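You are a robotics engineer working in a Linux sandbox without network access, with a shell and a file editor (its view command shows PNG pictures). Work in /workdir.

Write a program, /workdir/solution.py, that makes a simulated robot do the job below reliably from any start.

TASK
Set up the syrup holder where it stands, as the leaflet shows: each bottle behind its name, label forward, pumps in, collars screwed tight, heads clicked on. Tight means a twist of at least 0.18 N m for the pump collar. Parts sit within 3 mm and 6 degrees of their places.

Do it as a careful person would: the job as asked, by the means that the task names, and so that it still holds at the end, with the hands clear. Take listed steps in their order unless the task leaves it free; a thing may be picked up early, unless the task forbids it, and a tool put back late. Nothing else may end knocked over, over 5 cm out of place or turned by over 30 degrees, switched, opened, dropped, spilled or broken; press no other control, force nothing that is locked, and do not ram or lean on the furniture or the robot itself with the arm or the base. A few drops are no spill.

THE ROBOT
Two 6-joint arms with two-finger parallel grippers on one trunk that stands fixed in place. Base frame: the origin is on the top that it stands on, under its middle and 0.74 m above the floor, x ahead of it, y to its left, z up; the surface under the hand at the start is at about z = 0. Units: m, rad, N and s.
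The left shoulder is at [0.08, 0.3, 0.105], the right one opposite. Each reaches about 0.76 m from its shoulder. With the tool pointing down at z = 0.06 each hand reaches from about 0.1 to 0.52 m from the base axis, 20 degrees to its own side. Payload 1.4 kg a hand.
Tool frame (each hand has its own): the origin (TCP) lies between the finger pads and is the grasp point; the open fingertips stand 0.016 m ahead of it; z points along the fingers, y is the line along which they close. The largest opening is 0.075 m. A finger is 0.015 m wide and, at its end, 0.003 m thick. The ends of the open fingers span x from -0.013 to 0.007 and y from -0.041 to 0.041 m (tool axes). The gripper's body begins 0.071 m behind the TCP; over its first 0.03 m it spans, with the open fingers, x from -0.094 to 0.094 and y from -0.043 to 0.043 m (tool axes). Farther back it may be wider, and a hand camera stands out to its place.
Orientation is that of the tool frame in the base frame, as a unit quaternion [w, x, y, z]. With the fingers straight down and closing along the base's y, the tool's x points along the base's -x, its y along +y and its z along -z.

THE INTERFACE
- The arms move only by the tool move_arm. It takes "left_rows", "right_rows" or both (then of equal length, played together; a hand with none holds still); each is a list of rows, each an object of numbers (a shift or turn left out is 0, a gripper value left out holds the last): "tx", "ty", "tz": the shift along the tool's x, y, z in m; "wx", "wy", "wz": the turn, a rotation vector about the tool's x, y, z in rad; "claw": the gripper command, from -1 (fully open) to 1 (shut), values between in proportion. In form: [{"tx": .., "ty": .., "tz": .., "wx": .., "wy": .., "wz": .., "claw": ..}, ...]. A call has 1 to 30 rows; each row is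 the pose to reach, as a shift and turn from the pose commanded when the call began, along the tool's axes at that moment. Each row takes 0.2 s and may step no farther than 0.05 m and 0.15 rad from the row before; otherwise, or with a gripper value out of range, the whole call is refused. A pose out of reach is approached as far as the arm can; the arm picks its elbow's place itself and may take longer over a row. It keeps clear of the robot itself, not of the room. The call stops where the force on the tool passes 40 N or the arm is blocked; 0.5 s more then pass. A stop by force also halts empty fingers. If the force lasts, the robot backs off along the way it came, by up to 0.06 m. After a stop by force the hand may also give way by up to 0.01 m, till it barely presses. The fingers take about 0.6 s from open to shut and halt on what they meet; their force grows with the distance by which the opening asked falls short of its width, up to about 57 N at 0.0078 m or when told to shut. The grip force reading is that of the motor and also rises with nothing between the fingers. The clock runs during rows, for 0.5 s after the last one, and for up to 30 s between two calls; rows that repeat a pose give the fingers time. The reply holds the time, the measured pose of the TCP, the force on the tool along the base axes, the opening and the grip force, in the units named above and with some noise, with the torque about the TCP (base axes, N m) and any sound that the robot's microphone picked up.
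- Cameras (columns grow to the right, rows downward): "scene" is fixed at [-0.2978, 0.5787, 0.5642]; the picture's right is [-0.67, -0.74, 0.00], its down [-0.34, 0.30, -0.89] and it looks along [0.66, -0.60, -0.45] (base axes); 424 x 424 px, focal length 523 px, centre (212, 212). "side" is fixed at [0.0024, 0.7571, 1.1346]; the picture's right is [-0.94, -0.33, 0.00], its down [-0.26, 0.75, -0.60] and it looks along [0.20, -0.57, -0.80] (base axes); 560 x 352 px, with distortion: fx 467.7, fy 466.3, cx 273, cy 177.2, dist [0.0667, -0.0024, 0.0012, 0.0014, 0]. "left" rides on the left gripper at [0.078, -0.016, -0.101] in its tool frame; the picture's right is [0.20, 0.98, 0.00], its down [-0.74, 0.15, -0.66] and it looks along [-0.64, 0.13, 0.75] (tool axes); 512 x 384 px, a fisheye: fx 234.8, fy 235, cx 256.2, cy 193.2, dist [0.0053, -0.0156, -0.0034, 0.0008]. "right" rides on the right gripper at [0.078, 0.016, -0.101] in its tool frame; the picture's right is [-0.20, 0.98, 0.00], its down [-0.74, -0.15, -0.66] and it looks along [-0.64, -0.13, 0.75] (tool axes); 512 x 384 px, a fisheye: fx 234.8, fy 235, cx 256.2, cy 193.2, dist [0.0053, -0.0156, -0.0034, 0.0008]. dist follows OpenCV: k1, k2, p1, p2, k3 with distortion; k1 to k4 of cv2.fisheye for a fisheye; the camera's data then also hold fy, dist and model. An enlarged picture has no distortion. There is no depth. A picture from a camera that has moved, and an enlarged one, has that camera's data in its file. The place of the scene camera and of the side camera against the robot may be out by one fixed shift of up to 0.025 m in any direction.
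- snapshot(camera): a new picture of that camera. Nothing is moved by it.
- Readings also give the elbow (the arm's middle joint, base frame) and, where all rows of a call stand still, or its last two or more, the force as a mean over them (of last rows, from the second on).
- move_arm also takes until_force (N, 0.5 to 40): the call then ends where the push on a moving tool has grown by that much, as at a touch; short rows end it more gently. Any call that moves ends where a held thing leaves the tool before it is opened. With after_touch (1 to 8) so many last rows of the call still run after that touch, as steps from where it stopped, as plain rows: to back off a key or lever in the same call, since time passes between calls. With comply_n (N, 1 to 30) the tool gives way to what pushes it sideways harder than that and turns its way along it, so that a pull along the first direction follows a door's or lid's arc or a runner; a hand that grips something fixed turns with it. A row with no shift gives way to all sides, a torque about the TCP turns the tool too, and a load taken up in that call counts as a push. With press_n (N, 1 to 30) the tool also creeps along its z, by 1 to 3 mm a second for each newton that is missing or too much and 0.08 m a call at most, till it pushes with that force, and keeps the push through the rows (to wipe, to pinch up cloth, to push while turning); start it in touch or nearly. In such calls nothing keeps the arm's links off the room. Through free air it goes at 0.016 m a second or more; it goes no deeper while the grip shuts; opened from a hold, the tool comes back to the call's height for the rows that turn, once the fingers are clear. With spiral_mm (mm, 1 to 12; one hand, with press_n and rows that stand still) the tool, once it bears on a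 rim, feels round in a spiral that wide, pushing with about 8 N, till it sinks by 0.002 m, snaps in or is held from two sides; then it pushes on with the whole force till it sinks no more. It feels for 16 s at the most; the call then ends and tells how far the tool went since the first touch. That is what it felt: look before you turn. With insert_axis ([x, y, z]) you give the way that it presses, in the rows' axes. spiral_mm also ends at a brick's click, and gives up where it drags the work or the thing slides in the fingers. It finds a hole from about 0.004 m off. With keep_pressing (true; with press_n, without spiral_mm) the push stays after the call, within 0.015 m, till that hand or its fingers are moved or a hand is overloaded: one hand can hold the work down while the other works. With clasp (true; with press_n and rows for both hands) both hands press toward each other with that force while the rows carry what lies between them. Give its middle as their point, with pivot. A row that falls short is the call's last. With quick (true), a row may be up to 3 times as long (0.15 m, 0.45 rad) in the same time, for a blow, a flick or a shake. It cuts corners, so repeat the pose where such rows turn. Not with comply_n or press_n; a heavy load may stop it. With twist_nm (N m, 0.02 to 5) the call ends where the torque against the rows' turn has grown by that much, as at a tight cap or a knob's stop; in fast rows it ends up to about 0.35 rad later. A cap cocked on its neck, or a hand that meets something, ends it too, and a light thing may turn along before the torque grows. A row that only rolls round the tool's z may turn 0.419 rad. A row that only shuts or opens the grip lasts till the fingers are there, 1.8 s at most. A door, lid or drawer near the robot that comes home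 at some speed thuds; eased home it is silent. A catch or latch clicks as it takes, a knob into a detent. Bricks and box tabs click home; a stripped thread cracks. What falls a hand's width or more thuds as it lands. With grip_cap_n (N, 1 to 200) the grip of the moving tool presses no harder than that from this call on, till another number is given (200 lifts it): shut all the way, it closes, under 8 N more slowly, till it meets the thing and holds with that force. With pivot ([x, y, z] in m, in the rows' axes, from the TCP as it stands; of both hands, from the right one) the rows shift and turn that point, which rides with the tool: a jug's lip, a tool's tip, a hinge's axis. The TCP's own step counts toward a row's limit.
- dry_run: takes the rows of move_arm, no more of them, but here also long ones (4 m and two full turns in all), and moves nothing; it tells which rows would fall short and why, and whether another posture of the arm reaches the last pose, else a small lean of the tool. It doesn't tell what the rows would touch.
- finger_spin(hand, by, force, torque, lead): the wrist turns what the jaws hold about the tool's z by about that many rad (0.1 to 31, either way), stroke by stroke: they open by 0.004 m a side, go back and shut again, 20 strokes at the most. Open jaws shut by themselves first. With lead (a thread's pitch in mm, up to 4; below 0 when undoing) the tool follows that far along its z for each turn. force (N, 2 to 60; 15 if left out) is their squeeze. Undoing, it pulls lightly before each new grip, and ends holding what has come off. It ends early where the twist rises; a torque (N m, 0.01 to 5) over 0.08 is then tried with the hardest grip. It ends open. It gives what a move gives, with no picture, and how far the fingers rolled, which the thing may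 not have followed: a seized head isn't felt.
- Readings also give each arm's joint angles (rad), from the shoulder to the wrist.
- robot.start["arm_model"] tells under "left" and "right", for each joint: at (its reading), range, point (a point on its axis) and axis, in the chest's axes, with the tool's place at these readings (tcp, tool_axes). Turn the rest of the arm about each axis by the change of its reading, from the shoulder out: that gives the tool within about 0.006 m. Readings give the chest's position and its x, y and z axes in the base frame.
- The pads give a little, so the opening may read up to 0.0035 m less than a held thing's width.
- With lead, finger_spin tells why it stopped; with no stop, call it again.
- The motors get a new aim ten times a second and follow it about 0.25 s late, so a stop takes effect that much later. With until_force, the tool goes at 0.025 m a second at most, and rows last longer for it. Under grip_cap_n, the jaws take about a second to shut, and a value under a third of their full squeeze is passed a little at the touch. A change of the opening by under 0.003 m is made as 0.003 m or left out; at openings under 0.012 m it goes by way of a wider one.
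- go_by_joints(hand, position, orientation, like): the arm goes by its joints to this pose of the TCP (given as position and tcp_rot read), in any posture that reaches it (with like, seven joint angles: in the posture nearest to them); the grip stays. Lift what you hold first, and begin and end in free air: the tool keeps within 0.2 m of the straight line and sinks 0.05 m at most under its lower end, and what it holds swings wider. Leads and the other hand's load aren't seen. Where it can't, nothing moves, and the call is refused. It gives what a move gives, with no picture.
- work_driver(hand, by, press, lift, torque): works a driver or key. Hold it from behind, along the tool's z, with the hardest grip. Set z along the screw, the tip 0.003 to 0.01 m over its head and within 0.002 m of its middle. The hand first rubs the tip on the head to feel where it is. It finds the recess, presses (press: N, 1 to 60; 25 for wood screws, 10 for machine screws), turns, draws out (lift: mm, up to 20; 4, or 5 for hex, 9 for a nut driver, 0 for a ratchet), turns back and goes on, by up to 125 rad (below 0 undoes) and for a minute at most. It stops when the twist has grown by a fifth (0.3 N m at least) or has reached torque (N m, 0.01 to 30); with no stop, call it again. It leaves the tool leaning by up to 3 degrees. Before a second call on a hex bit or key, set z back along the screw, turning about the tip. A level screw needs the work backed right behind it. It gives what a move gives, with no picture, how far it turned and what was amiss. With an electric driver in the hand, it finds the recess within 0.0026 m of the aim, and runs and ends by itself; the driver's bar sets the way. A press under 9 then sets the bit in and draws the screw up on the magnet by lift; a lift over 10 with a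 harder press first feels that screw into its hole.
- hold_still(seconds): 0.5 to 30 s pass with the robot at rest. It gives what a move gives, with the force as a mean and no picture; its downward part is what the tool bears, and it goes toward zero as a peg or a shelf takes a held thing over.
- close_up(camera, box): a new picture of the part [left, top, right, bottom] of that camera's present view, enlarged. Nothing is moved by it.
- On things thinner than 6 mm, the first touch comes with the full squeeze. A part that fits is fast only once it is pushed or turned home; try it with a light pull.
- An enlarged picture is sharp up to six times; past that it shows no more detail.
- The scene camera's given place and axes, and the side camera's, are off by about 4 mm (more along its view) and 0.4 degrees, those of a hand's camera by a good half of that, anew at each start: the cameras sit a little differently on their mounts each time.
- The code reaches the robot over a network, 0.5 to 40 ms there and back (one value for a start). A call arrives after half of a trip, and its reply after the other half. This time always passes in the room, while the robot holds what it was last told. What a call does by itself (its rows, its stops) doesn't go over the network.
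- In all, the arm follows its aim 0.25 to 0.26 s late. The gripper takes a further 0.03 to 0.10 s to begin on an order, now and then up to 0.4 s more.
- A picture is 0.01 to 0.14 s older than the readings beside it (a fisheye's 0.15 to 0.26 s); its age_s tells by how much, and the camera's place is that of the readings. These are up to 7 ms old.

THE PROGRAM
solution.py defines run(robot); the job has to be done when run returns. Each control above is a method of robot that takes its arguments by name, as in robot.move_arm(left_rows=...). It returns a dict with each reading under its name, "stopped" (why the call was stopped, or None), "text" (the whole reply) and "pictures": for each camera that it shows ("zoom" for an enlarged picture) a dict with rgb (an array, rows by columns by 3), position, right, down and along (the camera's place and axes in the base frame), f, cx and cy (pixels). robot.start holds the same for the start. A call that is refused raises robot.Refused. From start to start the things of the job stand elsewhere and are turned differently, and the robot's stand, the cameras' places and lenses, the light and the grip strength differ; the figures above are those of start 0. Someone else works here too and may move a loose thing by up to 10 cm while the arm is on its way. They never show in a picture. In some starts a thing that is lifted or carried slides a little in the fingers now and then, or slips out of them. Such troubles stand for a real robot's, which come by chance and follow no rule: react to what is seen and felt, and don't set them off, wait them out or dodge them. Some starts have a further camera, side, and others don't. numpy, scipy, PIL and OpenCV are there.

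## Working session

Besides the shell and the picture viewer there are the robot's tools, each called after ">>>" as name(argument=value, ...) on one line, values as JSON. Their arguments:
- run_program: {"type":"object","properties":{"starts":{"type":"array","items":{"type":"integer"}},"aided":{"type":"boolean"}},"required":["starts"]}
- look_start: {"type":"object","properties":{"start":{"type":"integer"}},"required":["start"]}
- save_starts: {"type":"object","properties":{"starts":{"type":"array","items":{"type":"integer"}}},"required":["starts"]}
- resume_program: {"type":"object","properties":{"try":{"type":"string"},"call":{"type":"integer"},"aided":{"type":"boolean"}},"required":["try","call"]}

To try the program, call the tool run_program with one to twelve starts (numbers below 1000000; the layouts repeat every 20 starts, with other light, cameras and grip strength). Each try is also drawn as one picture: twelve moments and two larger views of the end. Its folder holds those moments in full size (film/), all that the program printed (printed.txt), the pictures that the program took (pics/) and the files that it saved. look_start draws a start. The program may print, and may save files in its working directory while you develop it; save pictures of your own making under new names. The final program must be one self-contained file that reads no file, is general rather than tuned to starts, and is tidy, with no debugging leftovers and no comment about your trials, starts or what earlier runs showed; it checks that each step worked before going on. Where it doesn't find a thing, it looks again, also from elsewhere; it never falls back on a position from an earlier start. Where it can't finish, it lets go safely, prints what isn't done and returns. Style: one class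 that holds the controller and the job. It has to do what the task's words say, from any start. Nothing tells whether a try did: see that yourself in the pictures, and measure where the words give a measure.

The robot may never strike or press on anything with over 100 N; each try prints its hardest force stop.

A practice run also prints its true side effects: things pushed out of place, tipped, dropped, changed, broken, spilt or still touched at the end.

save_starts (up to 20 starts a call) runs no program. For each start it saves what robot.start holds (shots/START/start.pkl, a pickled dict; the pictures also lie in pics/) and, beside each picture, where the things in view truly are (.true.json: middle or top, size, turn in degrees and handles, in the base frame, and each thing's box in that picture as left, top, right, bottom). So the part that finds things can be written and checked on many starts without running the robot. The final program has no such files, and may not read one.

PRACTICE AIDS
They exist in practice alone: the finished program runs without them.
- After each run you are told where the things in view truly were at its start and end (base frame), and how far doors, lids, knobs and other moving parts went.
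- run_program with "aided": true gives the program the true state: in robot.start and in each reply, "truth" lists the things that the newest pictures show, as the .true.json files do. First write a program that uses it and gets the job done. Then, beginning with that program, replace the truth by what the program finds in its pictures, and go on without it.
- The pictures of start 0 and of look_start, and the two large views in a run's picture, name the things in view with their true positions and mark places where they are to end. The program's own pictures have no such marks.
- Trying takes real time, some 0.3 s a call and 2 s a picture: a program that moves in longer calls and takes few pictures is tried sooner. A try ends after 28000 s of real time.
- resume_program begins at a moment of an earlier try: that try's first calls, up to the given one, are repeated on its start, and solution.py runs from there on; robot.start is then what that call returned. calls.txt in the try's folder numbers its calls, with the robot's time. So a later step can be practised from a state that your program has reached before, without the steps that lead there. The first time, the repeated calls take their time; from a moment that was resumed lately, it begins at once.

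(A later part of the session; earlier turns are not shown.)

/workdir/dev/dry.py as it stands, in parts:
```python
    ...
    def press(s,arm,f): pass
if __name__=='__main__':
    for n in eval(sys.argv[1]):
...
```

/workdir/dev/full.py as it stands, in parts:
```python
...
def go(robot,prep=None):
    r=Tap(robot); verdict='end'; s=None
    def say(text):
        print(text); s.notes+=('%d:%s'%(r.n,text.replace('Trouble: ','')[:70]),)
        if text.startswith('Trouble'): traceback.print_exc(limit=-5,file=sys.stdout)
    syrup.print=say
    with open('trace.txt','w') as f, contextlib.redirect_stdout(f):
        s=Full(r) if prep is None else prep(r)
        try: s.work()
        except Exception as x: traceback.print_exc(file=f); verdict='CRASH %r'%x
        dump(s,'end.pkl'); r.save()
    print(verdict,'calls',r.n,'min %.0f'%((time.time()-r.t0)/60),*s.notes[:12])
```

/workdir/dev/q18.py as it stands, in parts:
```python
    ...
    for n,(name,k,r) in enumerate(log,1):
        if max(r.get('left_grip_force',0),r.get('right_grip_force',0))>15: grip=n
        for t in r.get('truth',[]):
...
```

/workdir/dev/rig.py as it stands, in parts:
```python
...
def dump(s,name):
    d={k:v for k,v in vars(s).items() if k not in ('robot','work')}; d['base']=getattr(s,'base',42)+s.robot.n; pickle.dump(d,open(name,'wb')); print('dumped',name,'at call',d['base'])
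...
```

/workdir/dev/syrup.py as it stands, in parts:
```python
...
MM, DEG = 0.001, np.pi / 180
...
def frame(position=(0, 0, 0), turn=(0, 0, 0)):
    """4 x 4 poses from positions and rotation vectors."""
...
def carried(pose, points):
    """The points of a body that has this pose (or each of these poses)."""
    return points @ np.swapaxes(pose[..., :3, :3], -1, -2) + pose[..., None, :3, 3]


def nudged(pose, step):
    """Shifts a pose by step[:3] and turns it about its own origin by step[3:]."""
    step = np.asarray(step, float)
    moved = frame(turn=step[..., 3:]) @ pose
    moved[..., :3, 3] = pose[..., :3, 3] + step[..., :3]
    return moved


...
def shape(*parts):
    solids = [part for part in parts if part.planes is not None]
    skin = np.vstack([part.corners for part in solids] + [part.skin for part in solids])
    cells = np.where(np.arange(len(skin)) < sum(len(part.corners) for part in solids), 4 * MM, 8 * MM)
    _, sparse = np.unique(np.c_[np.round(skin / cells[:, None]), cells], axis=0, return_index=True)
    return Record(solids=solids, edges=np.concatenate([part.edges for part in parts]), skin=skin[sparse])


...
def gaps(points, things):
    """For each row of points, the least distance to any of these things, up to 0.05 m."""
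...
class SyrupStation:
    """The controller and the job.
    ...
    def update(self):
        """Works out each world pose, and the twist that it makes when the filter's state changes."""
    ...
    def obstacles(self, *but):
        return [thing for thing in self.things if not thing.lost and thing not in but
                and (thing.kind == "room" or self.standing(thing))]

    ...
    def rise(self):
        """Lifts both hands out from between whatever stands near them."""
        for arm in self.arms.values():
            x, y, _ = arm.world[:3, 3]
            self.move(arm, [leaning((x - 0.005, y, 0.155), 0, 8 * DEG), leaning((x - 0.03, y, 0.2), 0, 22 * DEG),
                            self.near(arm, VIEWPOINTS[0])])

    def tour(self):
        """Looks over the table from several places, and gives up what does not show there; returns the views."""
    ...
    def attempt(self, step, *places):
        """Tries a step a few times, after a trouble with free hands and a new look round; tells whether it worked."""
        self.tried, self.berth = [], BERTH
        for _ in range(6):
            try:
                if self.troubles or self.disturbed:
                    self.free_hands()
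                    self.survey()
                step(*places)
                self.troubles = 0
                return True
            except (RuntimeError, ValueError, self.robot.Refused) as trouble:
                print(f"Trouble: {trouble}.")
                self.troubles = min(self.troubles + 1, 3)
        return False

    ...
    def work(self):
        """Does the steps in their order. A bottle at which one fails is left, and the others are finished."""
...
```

```bash
cd /workdir/dev; export OMP_NUM_THREADS=1 OPENBLAS_NUM_THREADS=1; cat > dry2.py <<'EOF'
"""Dry runs on made-up layouts, with the retries."""
from dry import *
import syrup
class Made(Dry):
    def __init__(s,seed,boards):
        super().__init__(18); r=np.random.default_rng(seed); x,y=boards[seed%len(boards)]
        s.board.pose=frame((x*MM,y*MM,.008)); s.update(); s.tag='%d,%d'%(x,y)
        s.reply={'stopped':None,'left_grip_force':0,'right_grip_force':0}
        for t in s.bottles+s.collars+s.heads:
            if r.random()<(.45 if t.kind!='collar' else .3):
                for k in range(30):
                    mid=np.array((-.0155,0,0))*(t.kind=='head')
                    p=t.pose@frame(mid); p=nudged(p,(*r.uniform(-.02,.02,2),0,0,0,r.uniform(-3.14,3.14)))@frame(-mid)
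                    pts=carried(p,t.shape.skin)
                    if gaps(carried(s.board.world,pts)[None],s.obstacles(t,s.board))[0]>.008: t.pose=p; s.update(); break
    def attempt(s,step,*place):
        syrup.print=lambda t:s.out.append('['+t.replace('Trouble: ','')+']')
        ok=SyrupStation.attempt(s,step,*place)
        if not ok: s.out.append('GAVEUP'); dump(s,'/tmp/g%s.pkl'%s.seed)
        return ok
    def begin(s):
        s.troubles=0; s.rise(); s.places[0].bottle,s.places[1].bottle,s.places[2].bottle=s.bottles
    def survey(s):
        s.tour()
        for t in s.things: t.lost=False
        for b in s.bottles: b.faces[0]=1
    def route(s,*a):
        p=super().route(*a)
        if p is None: s.out.append('noroute')
        return p
if __name__=='__main__':
    for n in eval(sys.argv[1]):
        s=Made(n,eval(sys.argv[2])); s.seed=n; t=time.time()
        try: s.work()
        except Exception as x: s.out.append('CRASH %r'%x); traceback.print_exc()
        print(n,s.tag,'%.0fs'%(time.time()-t),*s.out,flush=True)
EOF
(nohup python dry2.py "range(0,24,2)" "[(335,0),(335,0),(285,0),(285,50),(335,-50),(335,100),(285,100),(335,-100),(385,0),(285,-50),(335,50),(385,50)]" > /tmp/d0.txt 2>&1 &); (nohup python dry2.py "range(1,24,2)" "[(335,0),(335,0),(285,0),(285,50),(335,-50),(335,100),(285,100),(335,-100),(385,0),(285,-50),(335,50),(385,50)]" > /tmp/d1.txt 2>&1 &); sleep 5
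```

```text
(no output)
```

>>> run_program(starts=[250,251,252,253,254,255,256,257,258,259])

```text
start 250: the program ran to its end; ended at 917 s after 633 calls; force stops 0; side effects: none; picture: runs/039_start250/film.png
truly, at the start (base frame, m): vanilla syrup bottle middle [0.434, 0.135, 0.073], turned 165.0 degrees; syrup pump middle [0.425, -0.012, 0.094], turned -90.0 degrees; caramel syrup bottle middle [0.42, 0.064, 0.073], turned -90.0 degrees; syrup pump middle [0.425, -0.077, 0.094], turned -90.0 degrees; mint syrup bottle middle [0.42, 0.24, 0.073], turned -90.0 degrees; syrup pump middle [0.425, -0.142, 0.094], turned -90.0 degrees; pump collar middle [0.223, 0.235, 0.017], turned 90.0 degrees; pump head middle [0.226, -0.117, 0.019], turned -154.0 degrees; pump collar middle [0.291, 0.235, 0.017], turned 90.0 degrees; pump head middle [0.282, -0.136, 0.019], turned 0.0 degrees; pump collar middle [0.353, 0.235, 0.017], turned 90.0 degrees; pump head middle [0.344, -0.136, 0.019], turned 0.0 degrees; syrup leaflet middle [0.563, -0.441, 0.133], turned -90.0 degrees; small drying board middle [0.335, 0.05, 0.067], turned -90.0 degrees; syrup holder middle [0.265, 0.05, 0.025], turned -90.0 degrees; teal t-shirt middle [0.306, -0.687, 0.037], its own corners (two of the hem, then the upper outer ends) [[0.29, -0.705, 0.005], [0.299, -0.654, 0.006], [0.27, -0.599, 0.005], [0.356, -0.732, 0.005]], the middle of its top edge [0.303, -0.659, 0.068], 18% lying open
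truly, at the end (base frame, m): vanilla syrup bottle middle [0.266, 0.125, 0.081], turned -92.0 degrees; syrup pump middle [0.265, 0.125, 0.106], turned -126.0 degrees; caramel syrup bottle middle [0.265, 0.05, 0.081], turned -93.0 degrees; syrup pump middle [0.266, -0.025, 0.106], turned -63.0 degrees; mint syrup bottle middle [0.265, -0.025, 0.081], turned -92.0 degrees; syrup pump middle [0.265, 0.05, 0.106], turned -104.0 degrees; pump collar middle [0.265, -0.025, 0.143], turned 108.0 degrees; pump head middle [0.25, 0.05, 0.186], turned -91.0 degrees; pump collar middle [0.265, 0.05, 0.143], turned 116.0 degrees; pump head middle [0.249, 0.125, 0.186], turned -90.0 degrees; pump collar middle [0.266, 0.125, 0.143], turned 55.0 degrees; pump head middle [0.251, -0.025, 0.186], turned -91.0 degrees; syrup leaflet middle [0.563, -0.441, 0.133], turned -90.0 degrees; syrup holder middle [0.265, 0.05, 0.025], turned -90.0 degrees; small drying board middle [0.335, 0.05, 0.067], turned -90.0 degrees; teal t-shirt middle [0.306, -0.687, 0.037], its own corners (two of the hem, then the upper outer ends) [[0.29, -0.705, 0.005], [0.299, -0.654, 0.006], [0.27, -0.599, 0.005], [0.356, -0.732, 0.005]], the middle of its top edge [0.303, -0.659, 0.068], 18% lying open

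start 251: the program ran to its end; ended at 931 s after 668 calls; force stops 0; side effects: none; picture: runs/039_start251/film.png
truly, at the start (base frame, m): vanilla syrup bottle middle [0.42, 0.102, 0.073], turned -90.0 degrees; syrup pump middle [0.425, -0.062, 0.094], turned -90.0 degrees; caramel syrup bottle middle [0.42, 0.014, 0.073], turned -90.0 degrees; syrup pump middle [0.425, -0.127, 0.094], turned -90.0 degrees; mint syrup bottle middle [0.42, 0.19, 0.073], turned -90.0 degrees; syrup pump middle [0.425, -0.192, 0.094], turned -90.0 degrees; pump collar middle [0.205, 0.175, 0.017], turned 137.0 degrees; pump head middle [0.22, -0.186, 0.019], turned 0.0 degrees; pump collar middle [0.291, 0.185, 0.017], turned 90.0 degrees; pump head middle [0.282, -0.186, 0.019], turned 0.0 degrees; pump collar middle [0.354, 0.174, 0.017], turned -124.0 degrees; pump head middle [0.344, -0.186, 0.019], turned 0.0 degrees; syrup leaflet middle [0.571, -0.482, 0.133], turned -92.0 degrees; small drying board middle [0.335, 0.0, 0.067], turned -90.0 degrees; syrup holder middle [0.265, 0.0, 0.025], turned -90.0 degrees; yellow bar cloth middle [0.321, 0.699, 0.023], its own corners [[0.331, 0.802, 0.012], [0.331, 0.694, 0.005], [0.335, 0.575, 0.038], [0.234, 0.734, 0.005]], 33% lying open
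truly, at the end (base frame, m): vanilla syrup bottle middle [0.266, 0.075, 0.081], turned -90.0 degrees; syrup pump middle [0.266, -0.074, 0.106], turned -86.0 degrees; caramel syrup bottle middle [0.265, 0.0, 0.081], turned -93.0 degrees; syrup pump middle [0.265, 0.0, 0.106], turned -63.0 degrees; mint syrup bottle middle [0.265, -0.075, 0.081], turned -92.0 degrees; syrup pump middle [0.265, 0.075, 0.106], turned -27.0 degrees; pump collar middle [0.265, -0.075, 0.143], turned 60.0 degrees; pump head middle [0.25, 0.075, 0.186], turned -91.0 degrees; pump collar middle [0.265, 0.0, 0.143], turned 99.0 degrees; pump head middle [0.25, 0.0, 0.186], turned -91.0 degrees; pump collar middle [0.266, 0.075, 0.143], turned -133.0 degrees; pump head middle [0.25, -0.074, 0.186], turned -93.0 degrees; syrup leaflet middle [0.571, -0.482, 0.133], turned -92.0 degrees; syrup holder middle [0.265, 0.0, 0.025], turned -90.0 degrees; small drying board middle [0.335, 0.0, 0.067], turned -90.0 degrees; yellow bar cloth middle [0.321, 0.699, 0.023], its own corners [[0.331, 0.802, 0.012], [0.331, 0.694, 0.005], [0.335, 0.575, 0.038], [0.234, 0.734, 0.005]], 33% lying open

start 252: the program ran to its end; ended at 922 s after 646 calls; force stops 0; side effects: none; picture: runs/039_start252/film.png
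truly, at the start (base frame, m): vanilla syrup bottle middle [0.42, 0.102, 0.073], turned -90.0 degrees; syrup pump middle [0.425, -0.062, 0.094], turned -90.0 degrees; caramel syrup bottle middle [0.42, 0.014, 0.073], turned -90.0 degrees; syrup pump middle [0.425, -0.127, 0.094], turned -90.0 degrees; mint syrup bottle middle [0.42, 0.19, 0.073], turned -90.0 degrees; syrup pump middle [0.425, -0.192, 0.094], turned -90.0 degrees; pump collar middle [0.223, 0.185, 0.017], turned 90.0 degrees; pump head middle [0.22, -0.186, 0.019], turned 0.0 degrees; pump collar middle [0.291, 0.185, 0.017], turned 90.0 degrees; pump head middle [0.282, -0.186, 0.019], turned 0.0 degrees; pump collar middle [0.349, 0.205, 0.017], turned -119.0 degrees; pump head middle [0.344, -0.186, 0.019], turned 0.0 degrees; syrup leaflet middle [0.593, -0.48, 0.133], turned -92.0 degrees; small drying board middle [0.335, 0.0, 0.067], turned -90.0 degrees; syrup holder middle [0.265, 0.0, 0.025], turned -90.0 degrees; yellow bar cloth middle [0.321, 0.699, 0.023], its own corners [[0.331, 0.802, 0.012], [0.331, 0.694, 0.005], [0.335, 0.575, 0.038], [0.234, 0.734, 0.005]], 33% lying open
truly, at the end (base frame, m): vanilla syrup bottle middle [0.265, 0.075, 0.081], turned -93.0 degrees; syrup pump middle [0.266, -0.075, 0.106], turned -110.0 degrees; caramel syrup bottle middle [0.266, 0.0, 0.081], turned -92.0 degrees; syrup pump middle [0.265, 0.075, 0.106], turned -94.0 degrees; mint syrup bottle middle [0.266, -0.075, 0.081], turned -91.0 degrees; syrup pump middle [0.265, 0.001, 0.106], turned -57.0 degrees; pump collar middle [0.266, -0.075, 0.143], turned 131.0 degrees; pump head middle [0.249, 0.076, 0.186], turned -92.0 degrees; pump collar middle [0.266, 0.0, 0.143], turned 40.0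 degrees; pump head middle [0.25, 0.001, 0.186], turned -91.0 degrees; pump collar middle [0.265, 0.075, 0.143], turned -141.0 degrees; pump head middle [0.251, -0.074, 0.186], turned -93.0 degrees; syrup leaflet middle [0.593, -0.48, 0.133], turned -92.0 degrees; small drying board middle [0.335, 0.0, 0.067], turned -90.0 degrees; syrup holder middle [0.265, 0.0, 0.025], turned -90.0 degrees; yellow bar cloth middle [0.321, 0.699, 0.023], its own corners [[0.331, 0.802, 0.012], [0.331, 0.694, 0.005], [0.335, 0.575, 0.038], [0.234, 0.734, 0.005]], 33% lying open

start 253: the program ran to its end; ended at 924 s after 631 calls; force stops 0; side effects: none; picture: runs/039_start253/film.png
truly, at the start (base frame, m): vanilla syrup bottle middle [0.42, 0.102, 0.073], turned -90.0 degrees; syrup pump middle [0.425, -0.062, 0.094], turned -90.0 degrees; caramel syrup bottle middle [0.42, 0.014, 0.073], turned -90.0 degrees; syrup pump middle [0.425, -0.127, 0.094], turned -90.0 degrees; mint syrup bottle middle [0.423, 0.208, 0.073], turned 8.0 degrees; syrup pump middle [0.425, -0.192, 0.094], turned -90.0 degrees; pump collar middle [0.208, 0.195, 0.017], turned 149.0 degrees; pump head middle [0.22, -0.186, 0.019], turned 0.0 degrees; pump collar middle [0.291, 0.185, 0.017], turned 90.0 degrees; pump head middle [0.282, -0.186, 0.019], turned 0.0 degrees; pump collar middle [0.353, 0.185, 0.017], turned 90.0 degrees; pump head middle [0.344, -0.186, 0.019], turned 0.0 degrees; syrup leaflet middle [0.575, -0.478, 0.133], turned -91.0 degrees; small drying board middle [0.335, 0.0, 0.067], turned -90.0 degrees; syrup holder middle [0.265, 0.0, 0.025], turned -90.0 degrees; yellow bar cloth middle [0.321, 0.699, 0.023], its own corners [[0.331, 0.802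, 0.012], [0.331, 0.694, 0.005], [0.335, 0.575, 0.038], [0.234, 0.734, 0.005]], 33% lying open
truly, at the end (base frame, m): vanilla syrup bottle middle [0.265, 0.075, 0.081], turned -93.0 degrees; syrup pump middle [0.265, -0.074, 0.106], turned -84.0 degrees; caramel syrup bottle middle [0.265, 0.0, 0.081], turned -91.0 degrees; syrup pump middle [0.264, 0.0, 0.106], turned -109.0 degrees; mint syrup bottle middle [0.265, -0.075, 0.081], turned -92.0 degrees; syrup pump middle [0.265, 0.074, 0.106], turned -106.0 degrees; pump collar middle [0.265, -0.075, 0.143], turned -162.0 degrees; pump head middle [0.25, 0.075, 0.186], turned -92.0 degrees; pump collar middle [0.265, 0.0, 0.143], turned 100.0 degrees; pump head middle [0.249, 0.0, 0.186], turned -90.0 degrees; pump collar middle [0.265, 0.075, 0.143], turned 79.0 degrees; pump head middle [0.249, -0.074, 0.186], turned -93.0 degrees; syrup leaflet middle [0.575, -0.478, 0.133], turned -91.0 degrees; small drying board middle [0.335, 0.0, 0.067], turned -90.0 degrees; syrup holder middle [0.265, 0.0, 0.025], turned -90.0 degrees; yellow bar cloth middle [0.321, 0.699, 0.023], its own corners [[0.331, 0.802, 0.012], [0.331, 0.694, 0.005], [0.335, 0.575, 0.038], [0.234, 0.734, 0.005]], 33% lying open

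start 254: the program ran to its end; ended at 992 s after 610 calls; force stops 0; side effects: none; picture: runs/039_start254/film.png
truly, at the start (base frame, m): vanilla syrup bottle middle [0.42, 0.102, 0.073], turned -90.0 degrees; syrup pump middle [0.425, -0.062, 0.094], turned -90.0 degrees; caramel syrup bottle middle [0.402, -0.004, 0.073], turned 168.0 degrees; syrup pump middle [0.425, -0.127, 0.094], turned -90.0 degrees; mint syrup bottle middle [0.42, 0.19, 0.073], turned -90.0 degrees; syrup pump middle [0.425, -0.192, 0.094], turned -90.0 degrees; pump collar middle [0.205, 0.171, 0.017], turned -24.0 degrees; pump head middle [0.217, -0.171, 0.019], turned 87.0 degrees; pump collar middle [0.291, 0.185, 0.017], turned 90.0 degrees; pump head middle [0.282, -0.186, 0.019], turned 0.0 degrees; pump collar middle [0.353, 0.185, 0.017], turned 90.0 degrees; pump head middle [0.344, -0.186, 0.019], turned 0.0 degrees; syrup leaflet middle [0.561, -0.495, 0.133], turned -94.0 degrees; small drying board middle [0.335, 0.0, 0.067], turned -90.0 degrees; syrup holder middle [0.265, 0.0, 0.025], turned -90.0 degrees; yellow bar cloth middle [0.321, 0.699, 0.023], its own corners [[0.331, 0.802, 0.012], [0.331, 0.694, 0.005], [0.335, 0.575, 0.038], [0.234, 0.734, 0.005]], 33% lying open
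truly, at the end (base frame, m): vanilla syrup bottle middle [0.265, 0.075, 0.081], turned -93.0 degrees; syrup pump middle [0.265, -0.075, 0.106], turned -75.0 degrees; caramel syrup bottle middle [0.265, 0.0, 0.081], turned -92.0 degrees; syrup pump middle [0.265, 0.001, 0.106], turned -62.0 degrees; mint syrup bottle middle [0.265, -0.075, 0.081], turned -93.0 degrees; syrup pump middle [0.265, 0.075, 0.106], turned -102.0 degrees; pump collar middle [0.265, -0.075, 0.143], turned 34.0 degrees; pump head middle [0.347, -0.178, 0.019], turned 138.0 degrees; pump collar middle [0.265, 0.0, 0.143], turned 46.0 degrees; pump head middle [0.25, 0.075, 0.186], turned -91.0 degrees; pump collar middle [0.265, 0.075, 0.143], turned 78.0 degrees; pump head middle [0.25, 0.001, 0.186], turned -92.0 degrees; small drying board middle [0.335, 0.0, 0.067], turned -90.0 degrees; syrup holder middle [0.265, 0.0, 0.025], turned -90.0 degrees; syrup leaflet middle [0.561, -0.495, 0.133], turned -94.0 degrees; teal t-shirt middle [0.306, -0.737, 0.037], its own corners (two of the hem, then the upper outer ends) [[0.29, -0.755, 0.005], [0.299, -0.704, 0.006], [0.27, -0.649, 0.005], [0.356, -0.782, 0.005]], the middle of its top edge [0.303, -0.709, 0.068], 18% lying open
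Trouble: the left hand cannot reach so far.
Trouble: the left hand cannot reach so far.
Trouble: the left hand cannot reach so far.
Trouble: the left hand cannot reach so far.
Trouble: the left hand found no free way.
Trouble: the left hand cannot reach so far.
Trouble: the left hand cannot reach so far.
Trouble: the left hand cannot reach so far.
Trouble: the left hand cannot reach so far.
Trouble: the left hand cannot reach so far.
Trouble: the left hand found no free way.
Trouble: the left hand cannot reach so far.
Not confirmed: that all spouts point forward.
Not done at the holder's right place: head clicked on.
Trouble: the left hand cannot reach so far.
Trouble: the left hand cannot reach so far.
Trouble: the left hand cannot reach so far.
Trouble: the left hand cannot reach so far.
Trouble: the left hand cannot reach so far.
Trouble: the left hand cannot reach so far.

start 255: the program ran to its end; ended at 994 s after 708 calls; force stops 0; side effects: none; picture: runs/039_start255/film.png
truly, at the start (base frame, m): vanilla syrup bottle middle [0.42, 0.102, 0.073], turned -90.0 degrees; syrup pump middle [0.425, -0.062, 0.094], turned -90.0 degrees; caramel syrup bottle middle [0.42, 0.014, 0.073], turned -90.0 degrees; syrup pump middle [0.425, -0.127, 0.094], turned -90.0 degrees; mint syrup bottle middle [0.434, 0.192, 0.073], turned 83.0 degrees; syrup pump middle [0.425, -0.192, 0.094], turned -90.0 degrees; pump collar middle [0.223, 0.185, 0.017], turned 90.0 degrees; pump head middle [0.22, -0.186, 0.019], turned 0.0 degrees; pump collar middle [0.291, 0.185, 0.017], turned 90.0 degrees; pump head middle [0.282, -0.186, 0.019], turned 0.0 degrees; pump collar middle [0.353, 0.185, 0.017], turned 90.0 degrees; pump head middle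 [0.344, -0.186, 0.019], turned 0.0 degrees; syrup leaflet middle [0.551, -0.466, 0.133], turned -88.0 degrees; small drying board middle [0.335, 0.0, 0.067], turned -90.0 degrees; syrup holder middle [0.265, 0.0, 0.025], turned -90.0 degrees; yellow bar cloth middle [0.321, 0.699, 0.023], its own corners [[0.331, 0.802, 0.012], [0.331, 0.694, 0.005], [0.335, 0.575, 0.038], [0.234, 0.734, 0.005]], 33% lying open
truly, at the end (base frame, m): vanilla syrup bottle middle [0.265, 0.076, 0.081], turned -92.0 degrees; syrup pump middle [0.265, -0.075, 0.106], turned -102.0 degrees; caramel syrup bottle middle [0.265, 0.0, 0.081], turned -92.0 degrees; syrup pump middle [0.265, 0.001, 0.106], turned -86.0 degrees; mint syrup bottle middle [0.265, -0.075, 0.081], turned -93.0 degrees; syrup pump middle [0.266, 0.076, 0.106], turned -31.0 degrees; pump collar middle [0.265, -0.075, 0.143], turned 116.0 degrees; pump head middle [0.25, 0.077, 0.186], turned -91.0 degrees; pump collar middle [0.265, 0.0, 0.143], turned 52.0 degrees; pump head middle [0.25, 0.001, 0.186], turned -91.0 degrees; pump collar middle [0.265, 0.076, 0.143], turned 66.0 degrees; pump head middle [0.249, -0.074, 0.186], turned -93.0 degrees; syrup leaflet middle [0.551, -0.466, 0.133], turned -88.0 degrees; syrup holder middle [0.265, 0.0, 0.025], turned -90.0 degrees; small drying board middle [0.335, 0.0, 0.067], turned -90.0 degrees; yellow bar cloth middle [0.321, 0.699, 0.023], its own corners [[0.331, 0.802, 0.012], [0.331, 0.694, 0.005], [0.335, 0.575, 0.038], [0.234, 0.734, 0.005]], 33% lying open

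start 256: the program ran to its end; ended at 953 s after 669 calls; force stops 0; side effects: none; picture: runs/039_start256/film.png
truly, at the start (base frame, m): vanilla syrup bottle middle [0.427, 0.108, 0.073], turned -81.0 degrees; syrup pump middle [0.425, -0.062, 0.094], turned -90.0 degrees; caramel syrup bottle middle [0.42, 0.014, 0.073], turned -90.0 degrees; syrup pump middle [0.425, -0.127, 0.094], turned -90.0 degrees; mint syrup bottle middle [0.436, 0.202, 0.073], turned -96.0 degrees; syrup pump middle [0.425, -0.192, 0.094], turned -90.0 degrees; pump collar middle [0.223, 0.185, 0.017], turned 90.0 degrees; pump head middle [0.22, -0.186, 0.019], turned 0.0 degrees; pump collar middle [0.294, 0.203, 0.017], turned -147.0 degrees; pump head middle [0.282, -0.186, 0.019], turned 0.0 degrees; pump collar middle [0.353, 0.185, 0.017], turned 90.0 degrees; pump head middle [0.344, -0.186, 0.019], turned 0.0 degrees; syrup leaflet middle [0.564, -0.478, 0.133], turned -93.0 degrees; small drying board middle [0.335, 0.0, 0.067], turned -90.0 degrees; syrup holder middle [0.265, 0.0, 0.025], turned -90.0 degrees; yellow bar cloth middle [0.321, 0.699, 0.023], its own corners [[0.331, 0.802, 0.012], [0.331, 0.694, 0.005], [0.335, 0.575, 0.038], [0.234, 0.734, 0.005]], 33% lying open
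truly, at the end (base frame, m): vanilla syrup bottle middle [0.266, 0.076, 0.081], turned -92.0 degrees; syrup pump middle [0.266, -0.075, 0.106], turned -80.0 degrees; caramel syrup bottle middle [0.266, 0.001, 0.081], turned -92.0 degrees; syrup pump middle [0.266, 0.001, 0.106], turned -41.0 degrees; mint syrup bottle middle [0.266, -0.075, 0.081], turned -92.0 degrees; syrup pump middle [0.266, 0.075, 0.106], turned -110.0 degrees; pump collar middle [0.266, -0.075, 0.143], turned 139.0 degrees; pump head middle [0.251, 0.075, 0.186], turned -89.0 degrees; pump collar middle [0.266, 0.001, 0.143], turned -160.0 degrees; pump head middle [0.25, 0.001, 0.186], turned -91.0 degrees; pump collar middle [0.266, 0.076, 0.143], turned 69.0 degrees; pump head middle [0.25, -0.075, 0.186], turned -90.0 degrees; syrup leaflet middle [0.564, -0.478, 0.133], turned -93.0 degrees; small drying board middle [0.335, 0.0, 0.067], turned -90.0 degrees; syrup holder middle [0.265, 0.0, 0.025], turned -90.0 degrees; yellow bar cloth middle [0.321, 0.699, 0.023], its own corners [[0.331, 0.802, 0.012], [0.331, 0.694, 0.005], [0.335, 0.575, 0.038], [0.234, 0.734, 0.005]], 33% lying open

start 257: the program ran to its end; ended at 987 s after 682 calls; force stops 0; side effects: none; picture: runs/039_start257/film.png
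truly, at the start (base frame, m): vanilla syrup bottle middle [0.42, 0.102, 0.073], turned -90.0 degrees; syrup pump middle [0.425, -0.062, 0.094], turned -90.0 degrees; caramel syrup bottle middle [0.434, 0.022, 0.073], turned 160.0 degrees; syrup pump middle [0.425, -0.127, 0.094], turned -90.0 degrees; mint syrup bottle middle [0.42, 0.19, 0.073], turned -90.0 degrees; syrup pump middle [0.425, -0.192, 0.094], turned -90.0 degrees; pump collar middle [0.212, 0.17, 0.017], turned 71.0 degrees; pump head middle [0.202, -0.17, 0.019], turned -17.0 degrees; pump collar middle [0.291, 0.185, 0.017], turned 90.0 degrees; pump head middle [0.282, -0.186, 0.019], turned 0.0 degrees; pump collar middle [0.353, 0.185, 0.017], turned 90.0 degrees; pump head middle [0.344, -0.186, 0.019], turned 0.0 degrees; syrup leaflet middle [0.554, -0.47, 0.133], turned -88.0 degrees; small drying board middle [0.335, 0.0, 0.067], turned -90.0 degrees; syrup holder middle [0.265, 0.0, 0.025], turned -90.0 degrees; yellow bar cloth middle [0.321, 0.699, 0.023], its own corners [[0.331, 0.802, 0.012], [0.331, 0.694, 0.005], [0.335, 0.575, 0.038], [0.234, 0.734, 0.005]], 33% lying open
truly, at the end (base frame, m): vanilla syrup bottle middle [0.266, 0.075, 0.081], turned -92.0 degrees; syrup pump middle [0.265, -0.074, 0.106], turned -102.0 degrees; caramel syrup bottle middle [0.265, 0.0, 0.081], turned -92.0 degrees; syrup pump middle [0.265, 0.0, 0.106], turned -51.0 degrees; mint syrup bottle middle [0.265, -0.075, 0.081], turned -92.0 degrees; syrup pump middle [0.266, 0.075, 0.106], turned -84.0 degrees; pump collar middle [0.265, -0.075, 0.143], turned 119.0 degrees; pump head middle [0.25, 0.075, 0.186], turned -92.0 degrees; pump collar middle [0.265, 0.0, 0.143], turned 91.0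 degrees; pump head middle [0.25, 0.001, 0.186], turned -92.0 degrees; pump collar middle [0.266, 0.075, 0.143], turned 88.0 degrees; pump head middle [0.249, -0.074, 0.186], turned -92.0 degrees; syrup leaflet middle [0.554, -0.47, 0.133], turned -88.0 degrees; syrup holder middle [0.265, 0.0, 0.025], turned -90.0 degrees; small drying board middle [0.335, 0.0, 0.067], turned -90.0 degrees; yellow bar cloth middle [0.321, 0.699, 0.023], its own corners [[0.331, 0.802, 0.012], [0.331, 0.694, 0.005], [0.335, 0.575, 0.038], [0.234, 0.734, 0.005]], 33% lying open

start 258: the program ran to its end; ended at 1005 s after 698 calls; force stops 0; side effects: none; picture: runs/039_start258/film.png
truly, at the start (base frame, m): vanilla syrup bottle middle [0.42, 0.102, 0.073], turned -90.0 degrees; syrup pump middle [0.425, -0.062, 0.094], turned -90.0 degrees; caramel syrup bottle middle [0.42, 0.014, 0.073], turned -90.0 degrees; syrup pump middle [0.425, -0.127, 0.094], turned -90.0 degrees; mint syrup bottle middle [0.42, 0.19, 0.073], turned -90.0 degrees; syrup pump middle [0.425, -0.192, 0.094], turned -90.0 degrees; pump collar middle [0.223, 0.185, 0.017], turned 90.0 degrees; pump head middle [0.22, -0.186, 0.019], turned 0.0 degrees; pump collar middle [0.291, 0.185, 0.017], turned 90.0 degrees; pump head middle [0.282, -0.186, 0.019], turned 0.0 degrees; pump collar middle [0.353, 0.185, 0.017], turned 90.0 degrees; pump head middle [0.344, -0.186, 0.019], turned 0.0 degrees; syrup leaflet middle [0.589, -0.482, 0.133], turned -91.0 degrees; small drying board middle [0.335, 0.0, 0.067], turned -90.0 degrees; syrup holder middle [0.265, 0.0, 0.025], turned -90.0 degrees; yellow bar cloth middle [0.321, 0.699, 0.023], its own corners [[0.331, 0.802,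 0.012], [0.331, 0.694, 0.005], [0.335, 0.575, 0.038], [0.234, 0.734, 0.005]], 33% lying open
truly, at the end (base frame, m): vanilla syrup bottle middle [0.265, 0.075, 0.081], turned -92.0 degrees; syrup pump middle [0.266, -0.075, 0.106], turned -81.0 degrees; caramel syrup bottle middle [0.265, 0.0, 0.081], turned -92.0 degrees; syrup pump middle [0.266, 0.075, 0.106], turned -79.0 degrees; mint syrup bottle middle [0.265, -0.075, 0.081], turned -90.0 degrees; syrup pump middle [0.265, 0.001, 0.106], turned -80.0 degrees; pump collar middle [0.265, -0.075, 0.143], turned 141.0 degrees; pump head middle [0.25, 0.075, 0.186], turned -91.0 degrees; pump collar middle [0.265, 0.0, 0.143], turned 99.0 degrees; pump head middle [0.249, 0.002, 0.186], turned -92.0 degrees; pump collar middle [0.265, 0.075, 0.143], turned 66.0 degrees; pump head middle [0.25, -0.075, 0.186], turned -92.0 degrees; syrup leaflet middle [0.589, -0.482, 0.133], turned -91.0 degrees; small drying board middle [0.335, 0.0, 0.067], turned -90.0 degrees; syrup holder middle [0.265, 0.0, 0.025], turned -90.0 degrees; yellow bar cloth middle [0.321, 0.699, 0.023], its own corners [[0.331, 0.802, 0.012], [0.331, 0.694, 0.005], [0.335, 0.575, 0.038], [0.234, 0.734, 0.005]], 33% lying open

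start 259: the program ran to its end; ended at 1006 s after 705 calls; force stops 0; side effects: none; picture: runs/039_start259/film.png
truly, at the start (base frame, m): vanilla syrup bottle middle [0.42, 0.102, 0.073], turned -90.0 degrees; syrup pump middle [0.425, -0.062, 0.094], turned -90.0 degrees; caramel syrup bottle middle [0.42, 0.014, 0.073], turned -90.0 degrees; syrup pump middle [0.425, -0.127, 0.094], turned -90.0 degrees; mint syrup bottle middle [0.425, 0.171, 0.073], turned 5.0 degrees; syrup pump middle [0.425, -0.192, 0.094], turned -90.0 degrees; pump collar middle [0.223, 0.185, 0.017], turned 90.0 degrees; pump head middle [0.22, -0.186, 0.019], turned 0.0 degrees; pump collar middle [0.291, 0.185, 0.017], turned 90.0 degrees; pump head middle [0.282, -0.186, 0.019], turned 0.0 degrees; pump collar middle [0.353, 0.185, 0.017], turned 90.0 degrees; pump head middle [0.344, -0.186, 0.019], turned 0.0 degrees; syrup leaflet middle [0.556, -0.499, 0.133], turned -94.0 degrees; small drying board middle [0.335, 0.0, 0.067], turned -90.0 degrees; syrup holder middle [0.265, 0.0, 0.025], turned -90.0 degrees; yellow bar cloth middle [0.321, 0.699, 0.023], its own corners [[0.331, 0.802, 0.012], [0.331, 0.694, 0.005], [0.335, 0.575, 0.038], [0.234, 0.734, 0.005]], 33% lying open
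truly, at the end (base frame, m): vanilla syrup bottle middle [0.266, 0.075, 0.081], turned -92.0 degrees; syrup pump middle [0.266, -0.001, 0.106], turned -105.0 degrees; caramel syrup bottle middle [0.265, 0.0, 0.081], turned -92.0 degrees; syrup pump middle [0.266, -0.074, 0.106], turned -104.0 degrees; mint syrup bottle middle [0.265, -0.075, 0.081], turned -92.0 degrees; syrup pump middle [0.265, 0.075, 0.106], turned -48.0 degrees; pump collar middle [0.265, -0.075, 0.143], turned 1.0 degrees; pump head middle [0.25, 0.075, 0.186], turned -92.0 degrees; pump collar middle [0.265, 0.0, 0.143], turned 107.0 degrees; pump head middle [0.251, 0.0, 0.186], turned -92.0 degrees; pump collar middle [0.266, 0.075, 0.143], turned 77.0 degrees; pump head middle [0.25, -0.074, 0.186], turned -92.0 degrees; syrup leaflet middle [0.556, -0.499, 0.133], turned -94.0 degrees; syrup holder middle [0.265, 0.0, 0.025], turned -90.0 degrees; small drying board middle [0.335, 0.0, 0.067], turned -90.0 degrees; yellow bar cloth middle [0.321, 0.699, 0.023], its own corners [[0.331, 0.802, 0.012], [0.331, 0.694, 0.005], [0.335, 0.575, 0.038], [0.234, 0.734, 0.005]], 33% lying open
```

View /workdir/runs/039_start254/film.png

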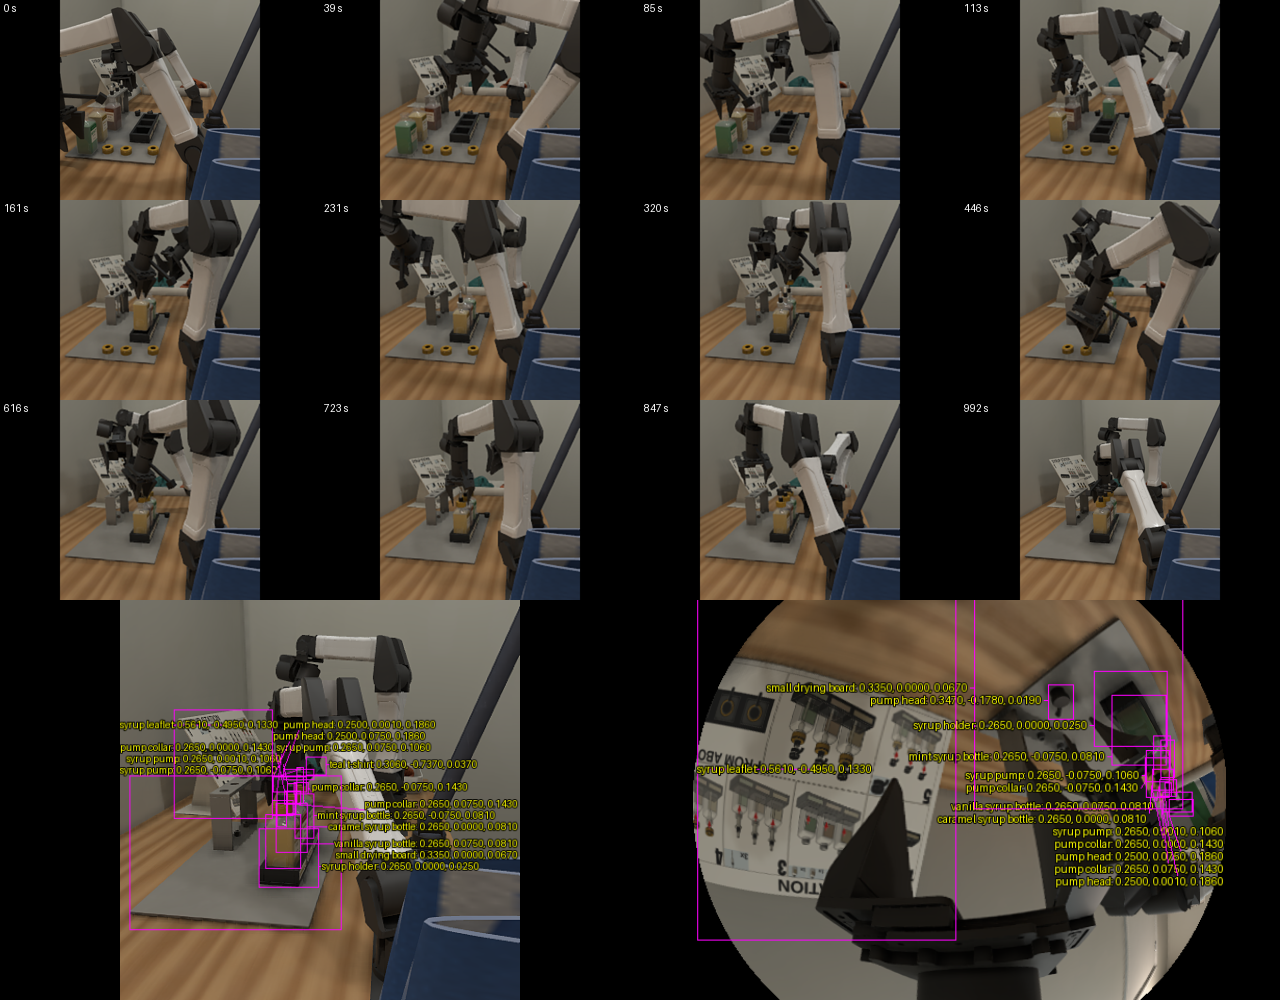

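```bash
cd /workdir/runs/039_start254; tail -32 calls.txt; ls pics | tail -14; cat /tmp/d0.txt /tmp/d1.txt | cut -c1-700
```

```text
579 849.7 s close_up
580 855.3 s move_arm
581 855.3 s snapshot
582 855.6 s snapshot
583 855.8 s close_up
584 857.1 s move_arm
585 857.1 s close_up
586 857.3 s close_up
587 859.1 s move_arm
588 859.1 s close_up
589 859.3 s close_up
590 861.0 s move_arm
591 862.7 s move_arm
592 862.8 s close_up
593 874.8 s move_arm
594 878.5 s move_arm
595 881.1 s move_arm
596 881.1 s snapshot
597 881.3 s close_up
598 883.0 s move_arm
599 883.0 s close_up
600 884.5 s move_arm
601 884.5 s close_up
602 886.2 s move_arm
603 887.5 s move_arm
604 887.5 s close_up
605 902.2 s move_arm
606 926.3 s move_arm
607 957.6 s move_arm
608 988.6 s move_arm
609 990.1 s move_arm
610 991.9 s move_arm
641_zoom.json
641_zoom.png
644_zoom.json
644_zoom.png
648_left.json
648_left.png
649_zoom.json
649_zoom.png
651_zoom.json
651_zoom.png
653_zoom.json
653_zoom.png
656_zoom.json
656_zoom.png
0 335,0 86s min:l-50/26 car:l-80/34 van:l-40/26 pum:r49/42 pum:r40/42 pum:r40/42 col:l-40/33 Tr130 col:l-59/26 Tl120 col:l-50/26 Tl130 hea:l-30/33 hea:r20/33 hea:r0/40
2 285,0 662s min:l-50/26 car:l-40/26 van:l19/34 van:r89/34 pum:r49/42 pum:r40/42 pum:r40/42 col:l-50/33 Tr120 col:l-59/26 Tr110 col:l-60/26 Tl120 hea:r20/40 hea:l-19/40 hea:r29/33 hea:r20/40
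4 335,-50 199s min:l-40/34 car:r40/26 van:l-40/26 pum:r40/42 pum:r40/42 pum:r20/42 col:l-50/33 Tr130 col:l-40/33 Tr130 col:l-50/26 Tl130 hea:r10/40 hea:r29/33 hea:r0/40
Traceback (most recent call last):
  File "/workdir/dev/syrup.py", line 1520, in attempt
    step(*places)
    ~~~~^^^^^^^^^
  File "/workdir/dev/syrup.py", line 1452, in put_head
    arm, seat = self.fetch(self.heads, lambda: self.stem(place))
                ~~~~~~~~~~^^^^^^^^^^^^^^^^^^^^^^^^^^^^^^^^^^^^^^
  File "/workdir/dev/syrup.py", line 1344, in fetch
    self.pick(plan)
    ~~~~~~~~~^^^^^^
  File "/workdir/dev/syrup.py", line 1169, in pick
    self.take(plan)
    ~~~~~~~~~^^^^^^
  File "/workdir/dev/dry.py", line 33, in take
    s.out.append('%s:%s%d/%d'%(thing.name[:3],plan.arm.hand[0],np.degrees(np.arctan2(t[1,2],t[0,2])),round(np.degrees(np.arccos(-t[2,2]))))); super().take(plan)
                                                                                                                                              ~~~~~~~~~~~~^^^^^^
  File "/workdir/dev/syrup.py", line 1149, in take
    self.go(arm, backed(ends[0], STANDOFF), self.opening(thing))
    ~~~~~~~^^^^^^^^^^^^^^^^^^^^^^^^^^^^^^^^^^^^^^^^^^^^^^^^^^^^^
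  File "/workdir/dev/syrup.py", line 1117, in go
    raise RuntimeError(f"the {arm.hand} hand found no free way")
RuntimeError: the left hand found no free way

During handling of the above exception, another exception occurred:

Traceback (most recent call last):
  File "/workdir/dev/dry2.py", line 34, in <module>
    try: s.work()
         ~~~~~~^^
  File "/workdir/dev/syrup.py", line 1565, in work
    if place.done == number and self.attempt(steps[number], place):
                                ~~~~~~~~~~~~^^^^^^^^^^^^^^^^^^^^^^
  File "/workdir/dev/dry2.py", line 18, in attempt
    ok=SyrupStation.attempt(s,step,*place)
  File "/workdir/dev/syrup.py", line 1523, in attempt
    except (RuntimeError, ValueError, self.robot.Refused) as trouble:
                                      ^^^^^^^^^^^^^^^^^^
AttributeError: 'types.SimpleNamespace' object has no attribute 'Refused'
6 285,100 240s min:l-40/26 car:l-80/34 car:l-80/34 van:l-10/26 pum:r70/48 pum:r59/42 pum:l-40/42 col:l-59/26 Tl110 col:l-80/33 Tl120 col:l-158/17 col:l-40/26 Tl90 hea:l7/42 noroute noroute noroute noroute CRASH AttributeError("'types.SimpleNamespace' object has no attribute 'Refused'")
8 385,0 96s min:l20/34 min:l-19/34 car:l-40/34 van:l-90/34 pum:r49/42 pum:r40/42 pum:r40/48 col:l-39/33 Tr110 col:l-40/33 Tr110 col:l-40/26 Tl130 hea:r9/47 hea:r0/40 hea:r7/42
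Traceback (most recent call last):
  File "/workdir/dev/syrup.py", line 1520, in attempt
    step(*places)
    ~~~~^^^^^^^^^
  File "/workdir/dev/syrup.py", line 1452, in put_head
    arm, seat = self.fetch(self.heads, lambda: self.stem(place))
                ~~~~~~~~~~^^^^^^^^^^^^^^^^^^^^^^^^^^^^^^^^^^^^^^
  File "/workdir/dev/syrup.py", line 1344, in fetch
    self.pick(plan)
    ~~~~~~~~~^^^^^^
  File "/workdir/dev/syrup.py", line 1169, in pick
    self.take(plan)
    ~~~~~~~~~^^^^^^
  File "/workdir/dev/dry.py", line 33, in take
    s.out.append('%s:%s%d/%d'%(thing.name[:3],plan.arm.hand[0],np.degrees(np.arctan2(t[1,2],t[0,2])),round(np.degrees(np.arccos(-t[2,2]))))); super().take(plan)
                                                                                                                                              ~~~~~~~~~~~~^^^^^^
  File "/workdir/dev/syrup.py", line 1149, in take
    self.go(arm, backed(ends[0], STANDOFF), self.opening(thing))
    ~~~~~~~^^^^^^^^^^^^^^^^^^^^^^^^^^^^^^^^^^^^^^^^^^^^^^^^^^^^^
  File "/workdir/dev/syrup.py", line 1117, in go
    raise RuntimeError(f"the {arm.hand} hand found no free way")
RuntimeError: the left hand found no free way

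During handling of the above exception, another exception occurred:

Traceback (most recent call last):
  File "/workdir/dev/dry2.py", line 34, in <module>
    try: s.work()
         ~~~~~~^^
  File "/workdir/dev/syrup.py", line 1565, in work
    if place.done == number and self.attempt(steps[number], place):
                                ~~~~~~~~~~~~^^^^^^^^^^^^^^^^^^^^^^
  File "/workdir/dev/dry2.py", line 18, in attempt
    ok=SyrupStation.attempt(s,step,*place)
  File "/workdir/dev/syrup.py", line 1523, in attempt
    except (RuntimeError, ValueError, self.robot.Refused) as trouble:
                                      ^^^^^^^^^^^^^^^^^^
AttributeError: 'types.SimpleNamespace' object has no attribute 'Refused'
10 335,50 136s min:l0/42 car:l-109/42 van:l-40/26 pum:l-10/48 pum:r40/42 pum:r40/42 col:l-60/26 Tr120 col:l-49/26 Tl130 col:l-60/33 Tl130 hea:r29/40 hea:l-10/40 noroute noroute noroute CRASH AttributeError("'types.SimpleNamespace' object has no attribute 'Refused'")
12 335,0 150s min:l-50/26 car:r119/42 van:l19/42 pum:r49/42 pum:r40/42 pum:r40/42 col:l-40/33 Tr130 col:l-60/26 Tl120 col:l-50/26 Tl130 hea:r20/40 hea:r20/33 hea:r0/40
14 285,0 135s min:l-50/26 car:l-69/26 van:l-40/26 pum:r49/42 pum:r40/42 pum:r40/42 col:l-50/33 Tr120 col:l-60/26 Tr110 col:l-60/26 Tl120 hea:l-47/42 hea:r29/33 hea:r20/40
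16 335,-50 177s min:l-80/34 car:l-120/42 van:l-40/26 pum:r40/42 pum:r40/42 pum:r20/42 col:l-50/33 Tr130 col:l-40/33 Tr130 col:l-50/26 Tl130 hea:l-30/33 hea:r0/47 hea:r-30/9 hea:r20/33
18 285,100 327s min:l-40/26 car:l-40/26 van:l20/34 van:l-10/26 pum:r70/48 pum:r59/42 pum:l-40/42 col:l-59/26 Tl110 col:l-80/33 Tl120 col:l-158/17 col:l-40/26 Tl90 hea:l-30/33 hea:r29/26 hea:l-30/40 noroute noroute hea:r19/19 hea:l-8/36 noroute
20 385,0 110s min:l-60/34 min:l-100/42 car:l-69/34 van:l-40/34 pum:r49/42 pum:r40/42 pum:r40/48 col:l-39/33 Tr110 col:l-40/33 Tr110 col:l-40/26 Tl130 hea:r9/47 hea:r10/40 hea:r-11/36
22 335,50 50s min:l-40/26 car:l-40/26 van:l-59/26 pum:l-10/48 pum:r40/42 pum:r40/42 col:l-60/26 Tr120 col:l-49/26 Tl130 col:l-60/33 Tl130 hea:r29/40 hea:r29/40 hea:r12/42
1 335,0 80s min:l-30/34 car:l-40/26 van:l-40/26 pum:r49/42 pum:r40/42 pum:r40/42 col:l-40/33 Tr130 col:l-59/26 Tl120 col:l-50/26 Tl130 hea:l-30/33 hea:r20/33 hea:r2/30
3 285,50 883s min:l-40/26 car:r119/42 van:l-30/26 pum:r70/42 pum:l-40/42 pum:r40/42 col:l-60/26 Tr110 col:l-60/26 Tl120 col:l-110/16 col:l-50/26 Tl110 hea:l-19/40 noroute noroute hea:r39/33 hea:l-19/33 noroute noroute hea:l0/9 hea:r29/33
5 335,100 167s min:l-40/26 car:l-40/26 van:l-40/26 pum:l0/48 pum:l-70/48 pum:r40/42 col:l-49/26 Tl130 col:l-40/26 Tl120 col:l-30/26 Tl120 hea:r29/47 hea:r29/33 hea:r-1/36
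7 335,-100 93s min:l-69/34 car:r40/26 van:r40/34 pum:r39/42 pum:r30/42 pum:r0/48 col:r60/33 Tr110 col:r40/26 Tr120 col:l-40/33 Tr120 hea:r10/40 hea:r0/40 hea:r0/33
Traceback (most recent call last):
  File "/workdir/dev/syrup.py", line 1520, in attempt
    step(*places)
    ~~~~^^^^^^^^^
  File "/workdir/dev/syrup.py", line 1452, in put_head
    arm, seat = self.fetch(self.heads, lambda: self.stem(place))
                ~~~~~~~~~~^^^^^^^^^^^^^^^^^^^^^^^^^^^^^^^^^^^^^^
  File "/workdir/dev/syrup.py", line 1351, in fetch
    raise RuntimeError(f"no {things[0].name} can be taken to its place")
RuntimeError: no head can be taken to its place

During handling of the above exception, another exception occurred:

Traceback (most recent call last):
  File "/workdir/dev/dry2.py", line 34, in <module>
    try: s.work()
         ~~~~~~^^
  File "/workdir/dev/syrup.py", line 1565, in work
    if place.done == number and self.attempt(steps[number], place):
                                ~~~~~~~~~~~~^^^^^^^^^^^^^^^^^^^^^^
  File "/workdir/dev/dry2.py", line 18, in attempt
    ok=SyrupStation.attempt(s,step,*place)
  File "/workdir/dev/syrup.py", line 1523, in attempt
    except (RuntimeError, ValueError, self.robot.Refused) as trouble:
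                                      ^^^^^^^^^^^^^^^^^^
AttributeError: 'types.SimpleNamespace' object has no attribute 'Refused'
9 285,-50 447s min:l-59/34 car:l-80/34 van:l-40/26 pum:r40/42 pum:r40/42 pum:r49/36 col:l-60/33 Tr110 col:l-50/33 Tr120 col:l-60/26 Tl110 hea:r-29/2 noroute hea:r149/2 noroute hea:r-30/26 hea:r150/5 noroute noroute noroute SLACK0.00 SLACK0.00 hea:r-10/5 hea:r180/9 hea:r-29/9 noroute noroute CRASH AttributeError("'types.SimpleNamespace' object has no attribute 'Refused'")
11 385,50 104s min:l-30/26 car:l-10/34 van:l-70/34 van:l-80/34 pum:r50/48 pum:r39/42 pum:r40/48 col:l-40/33 Tr120 col:l-40/26 Tl120 col:l-30/26 Tl120 hea:r19/47 hea:r20/40 hea:r0/40
13 335,0 120s min:l-50/26 car:l-40/26 van:l-40/26 pum:r49/42 pum:r40/42 pum:r40/42 col:l-39/33 Tr130 col:l-59/26 Tl120 col:l-50/26 Tl130 hea:r29/40 hea:r20/33 hea:r0/47
15 285,50 308s min:l-40/34 car:l-40/26 van:l-30/26 pum:r70/42 pum:l-40/42 pum:r40/42 col:l-60/26 Tr110 col:l-60/26 Tl120 col:l-86/24 noroute Tl110 hea:r-29/9 hea:l-19/33 noroute hea:r19/26 hea:l-30/40 noroute noroute hea:r43/49
17 335,100 120s min:l-80/26 car:l9/42 van:l-40/26 pum:l0/48 pum:l-70/48 pum:r40/42 col:l-49/26 Tl130 col:l-40/26 Tl120 col:l-30/26 Tl120 hea:l21/36 hea:r9/47 hea:r-1/36
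19 335,-100 82s min:l-30/42 car:r29/26 van:r69/34 van:r109/42 pum:r39/42 pum:r30/42 pum:r0/48 col:r59/33 Tr110 col:r40/26 Tr120 col:l-40/33 Tr120 hea:r10/40 hea:r0/33 hea:r-71/16 hea:r0/40
```

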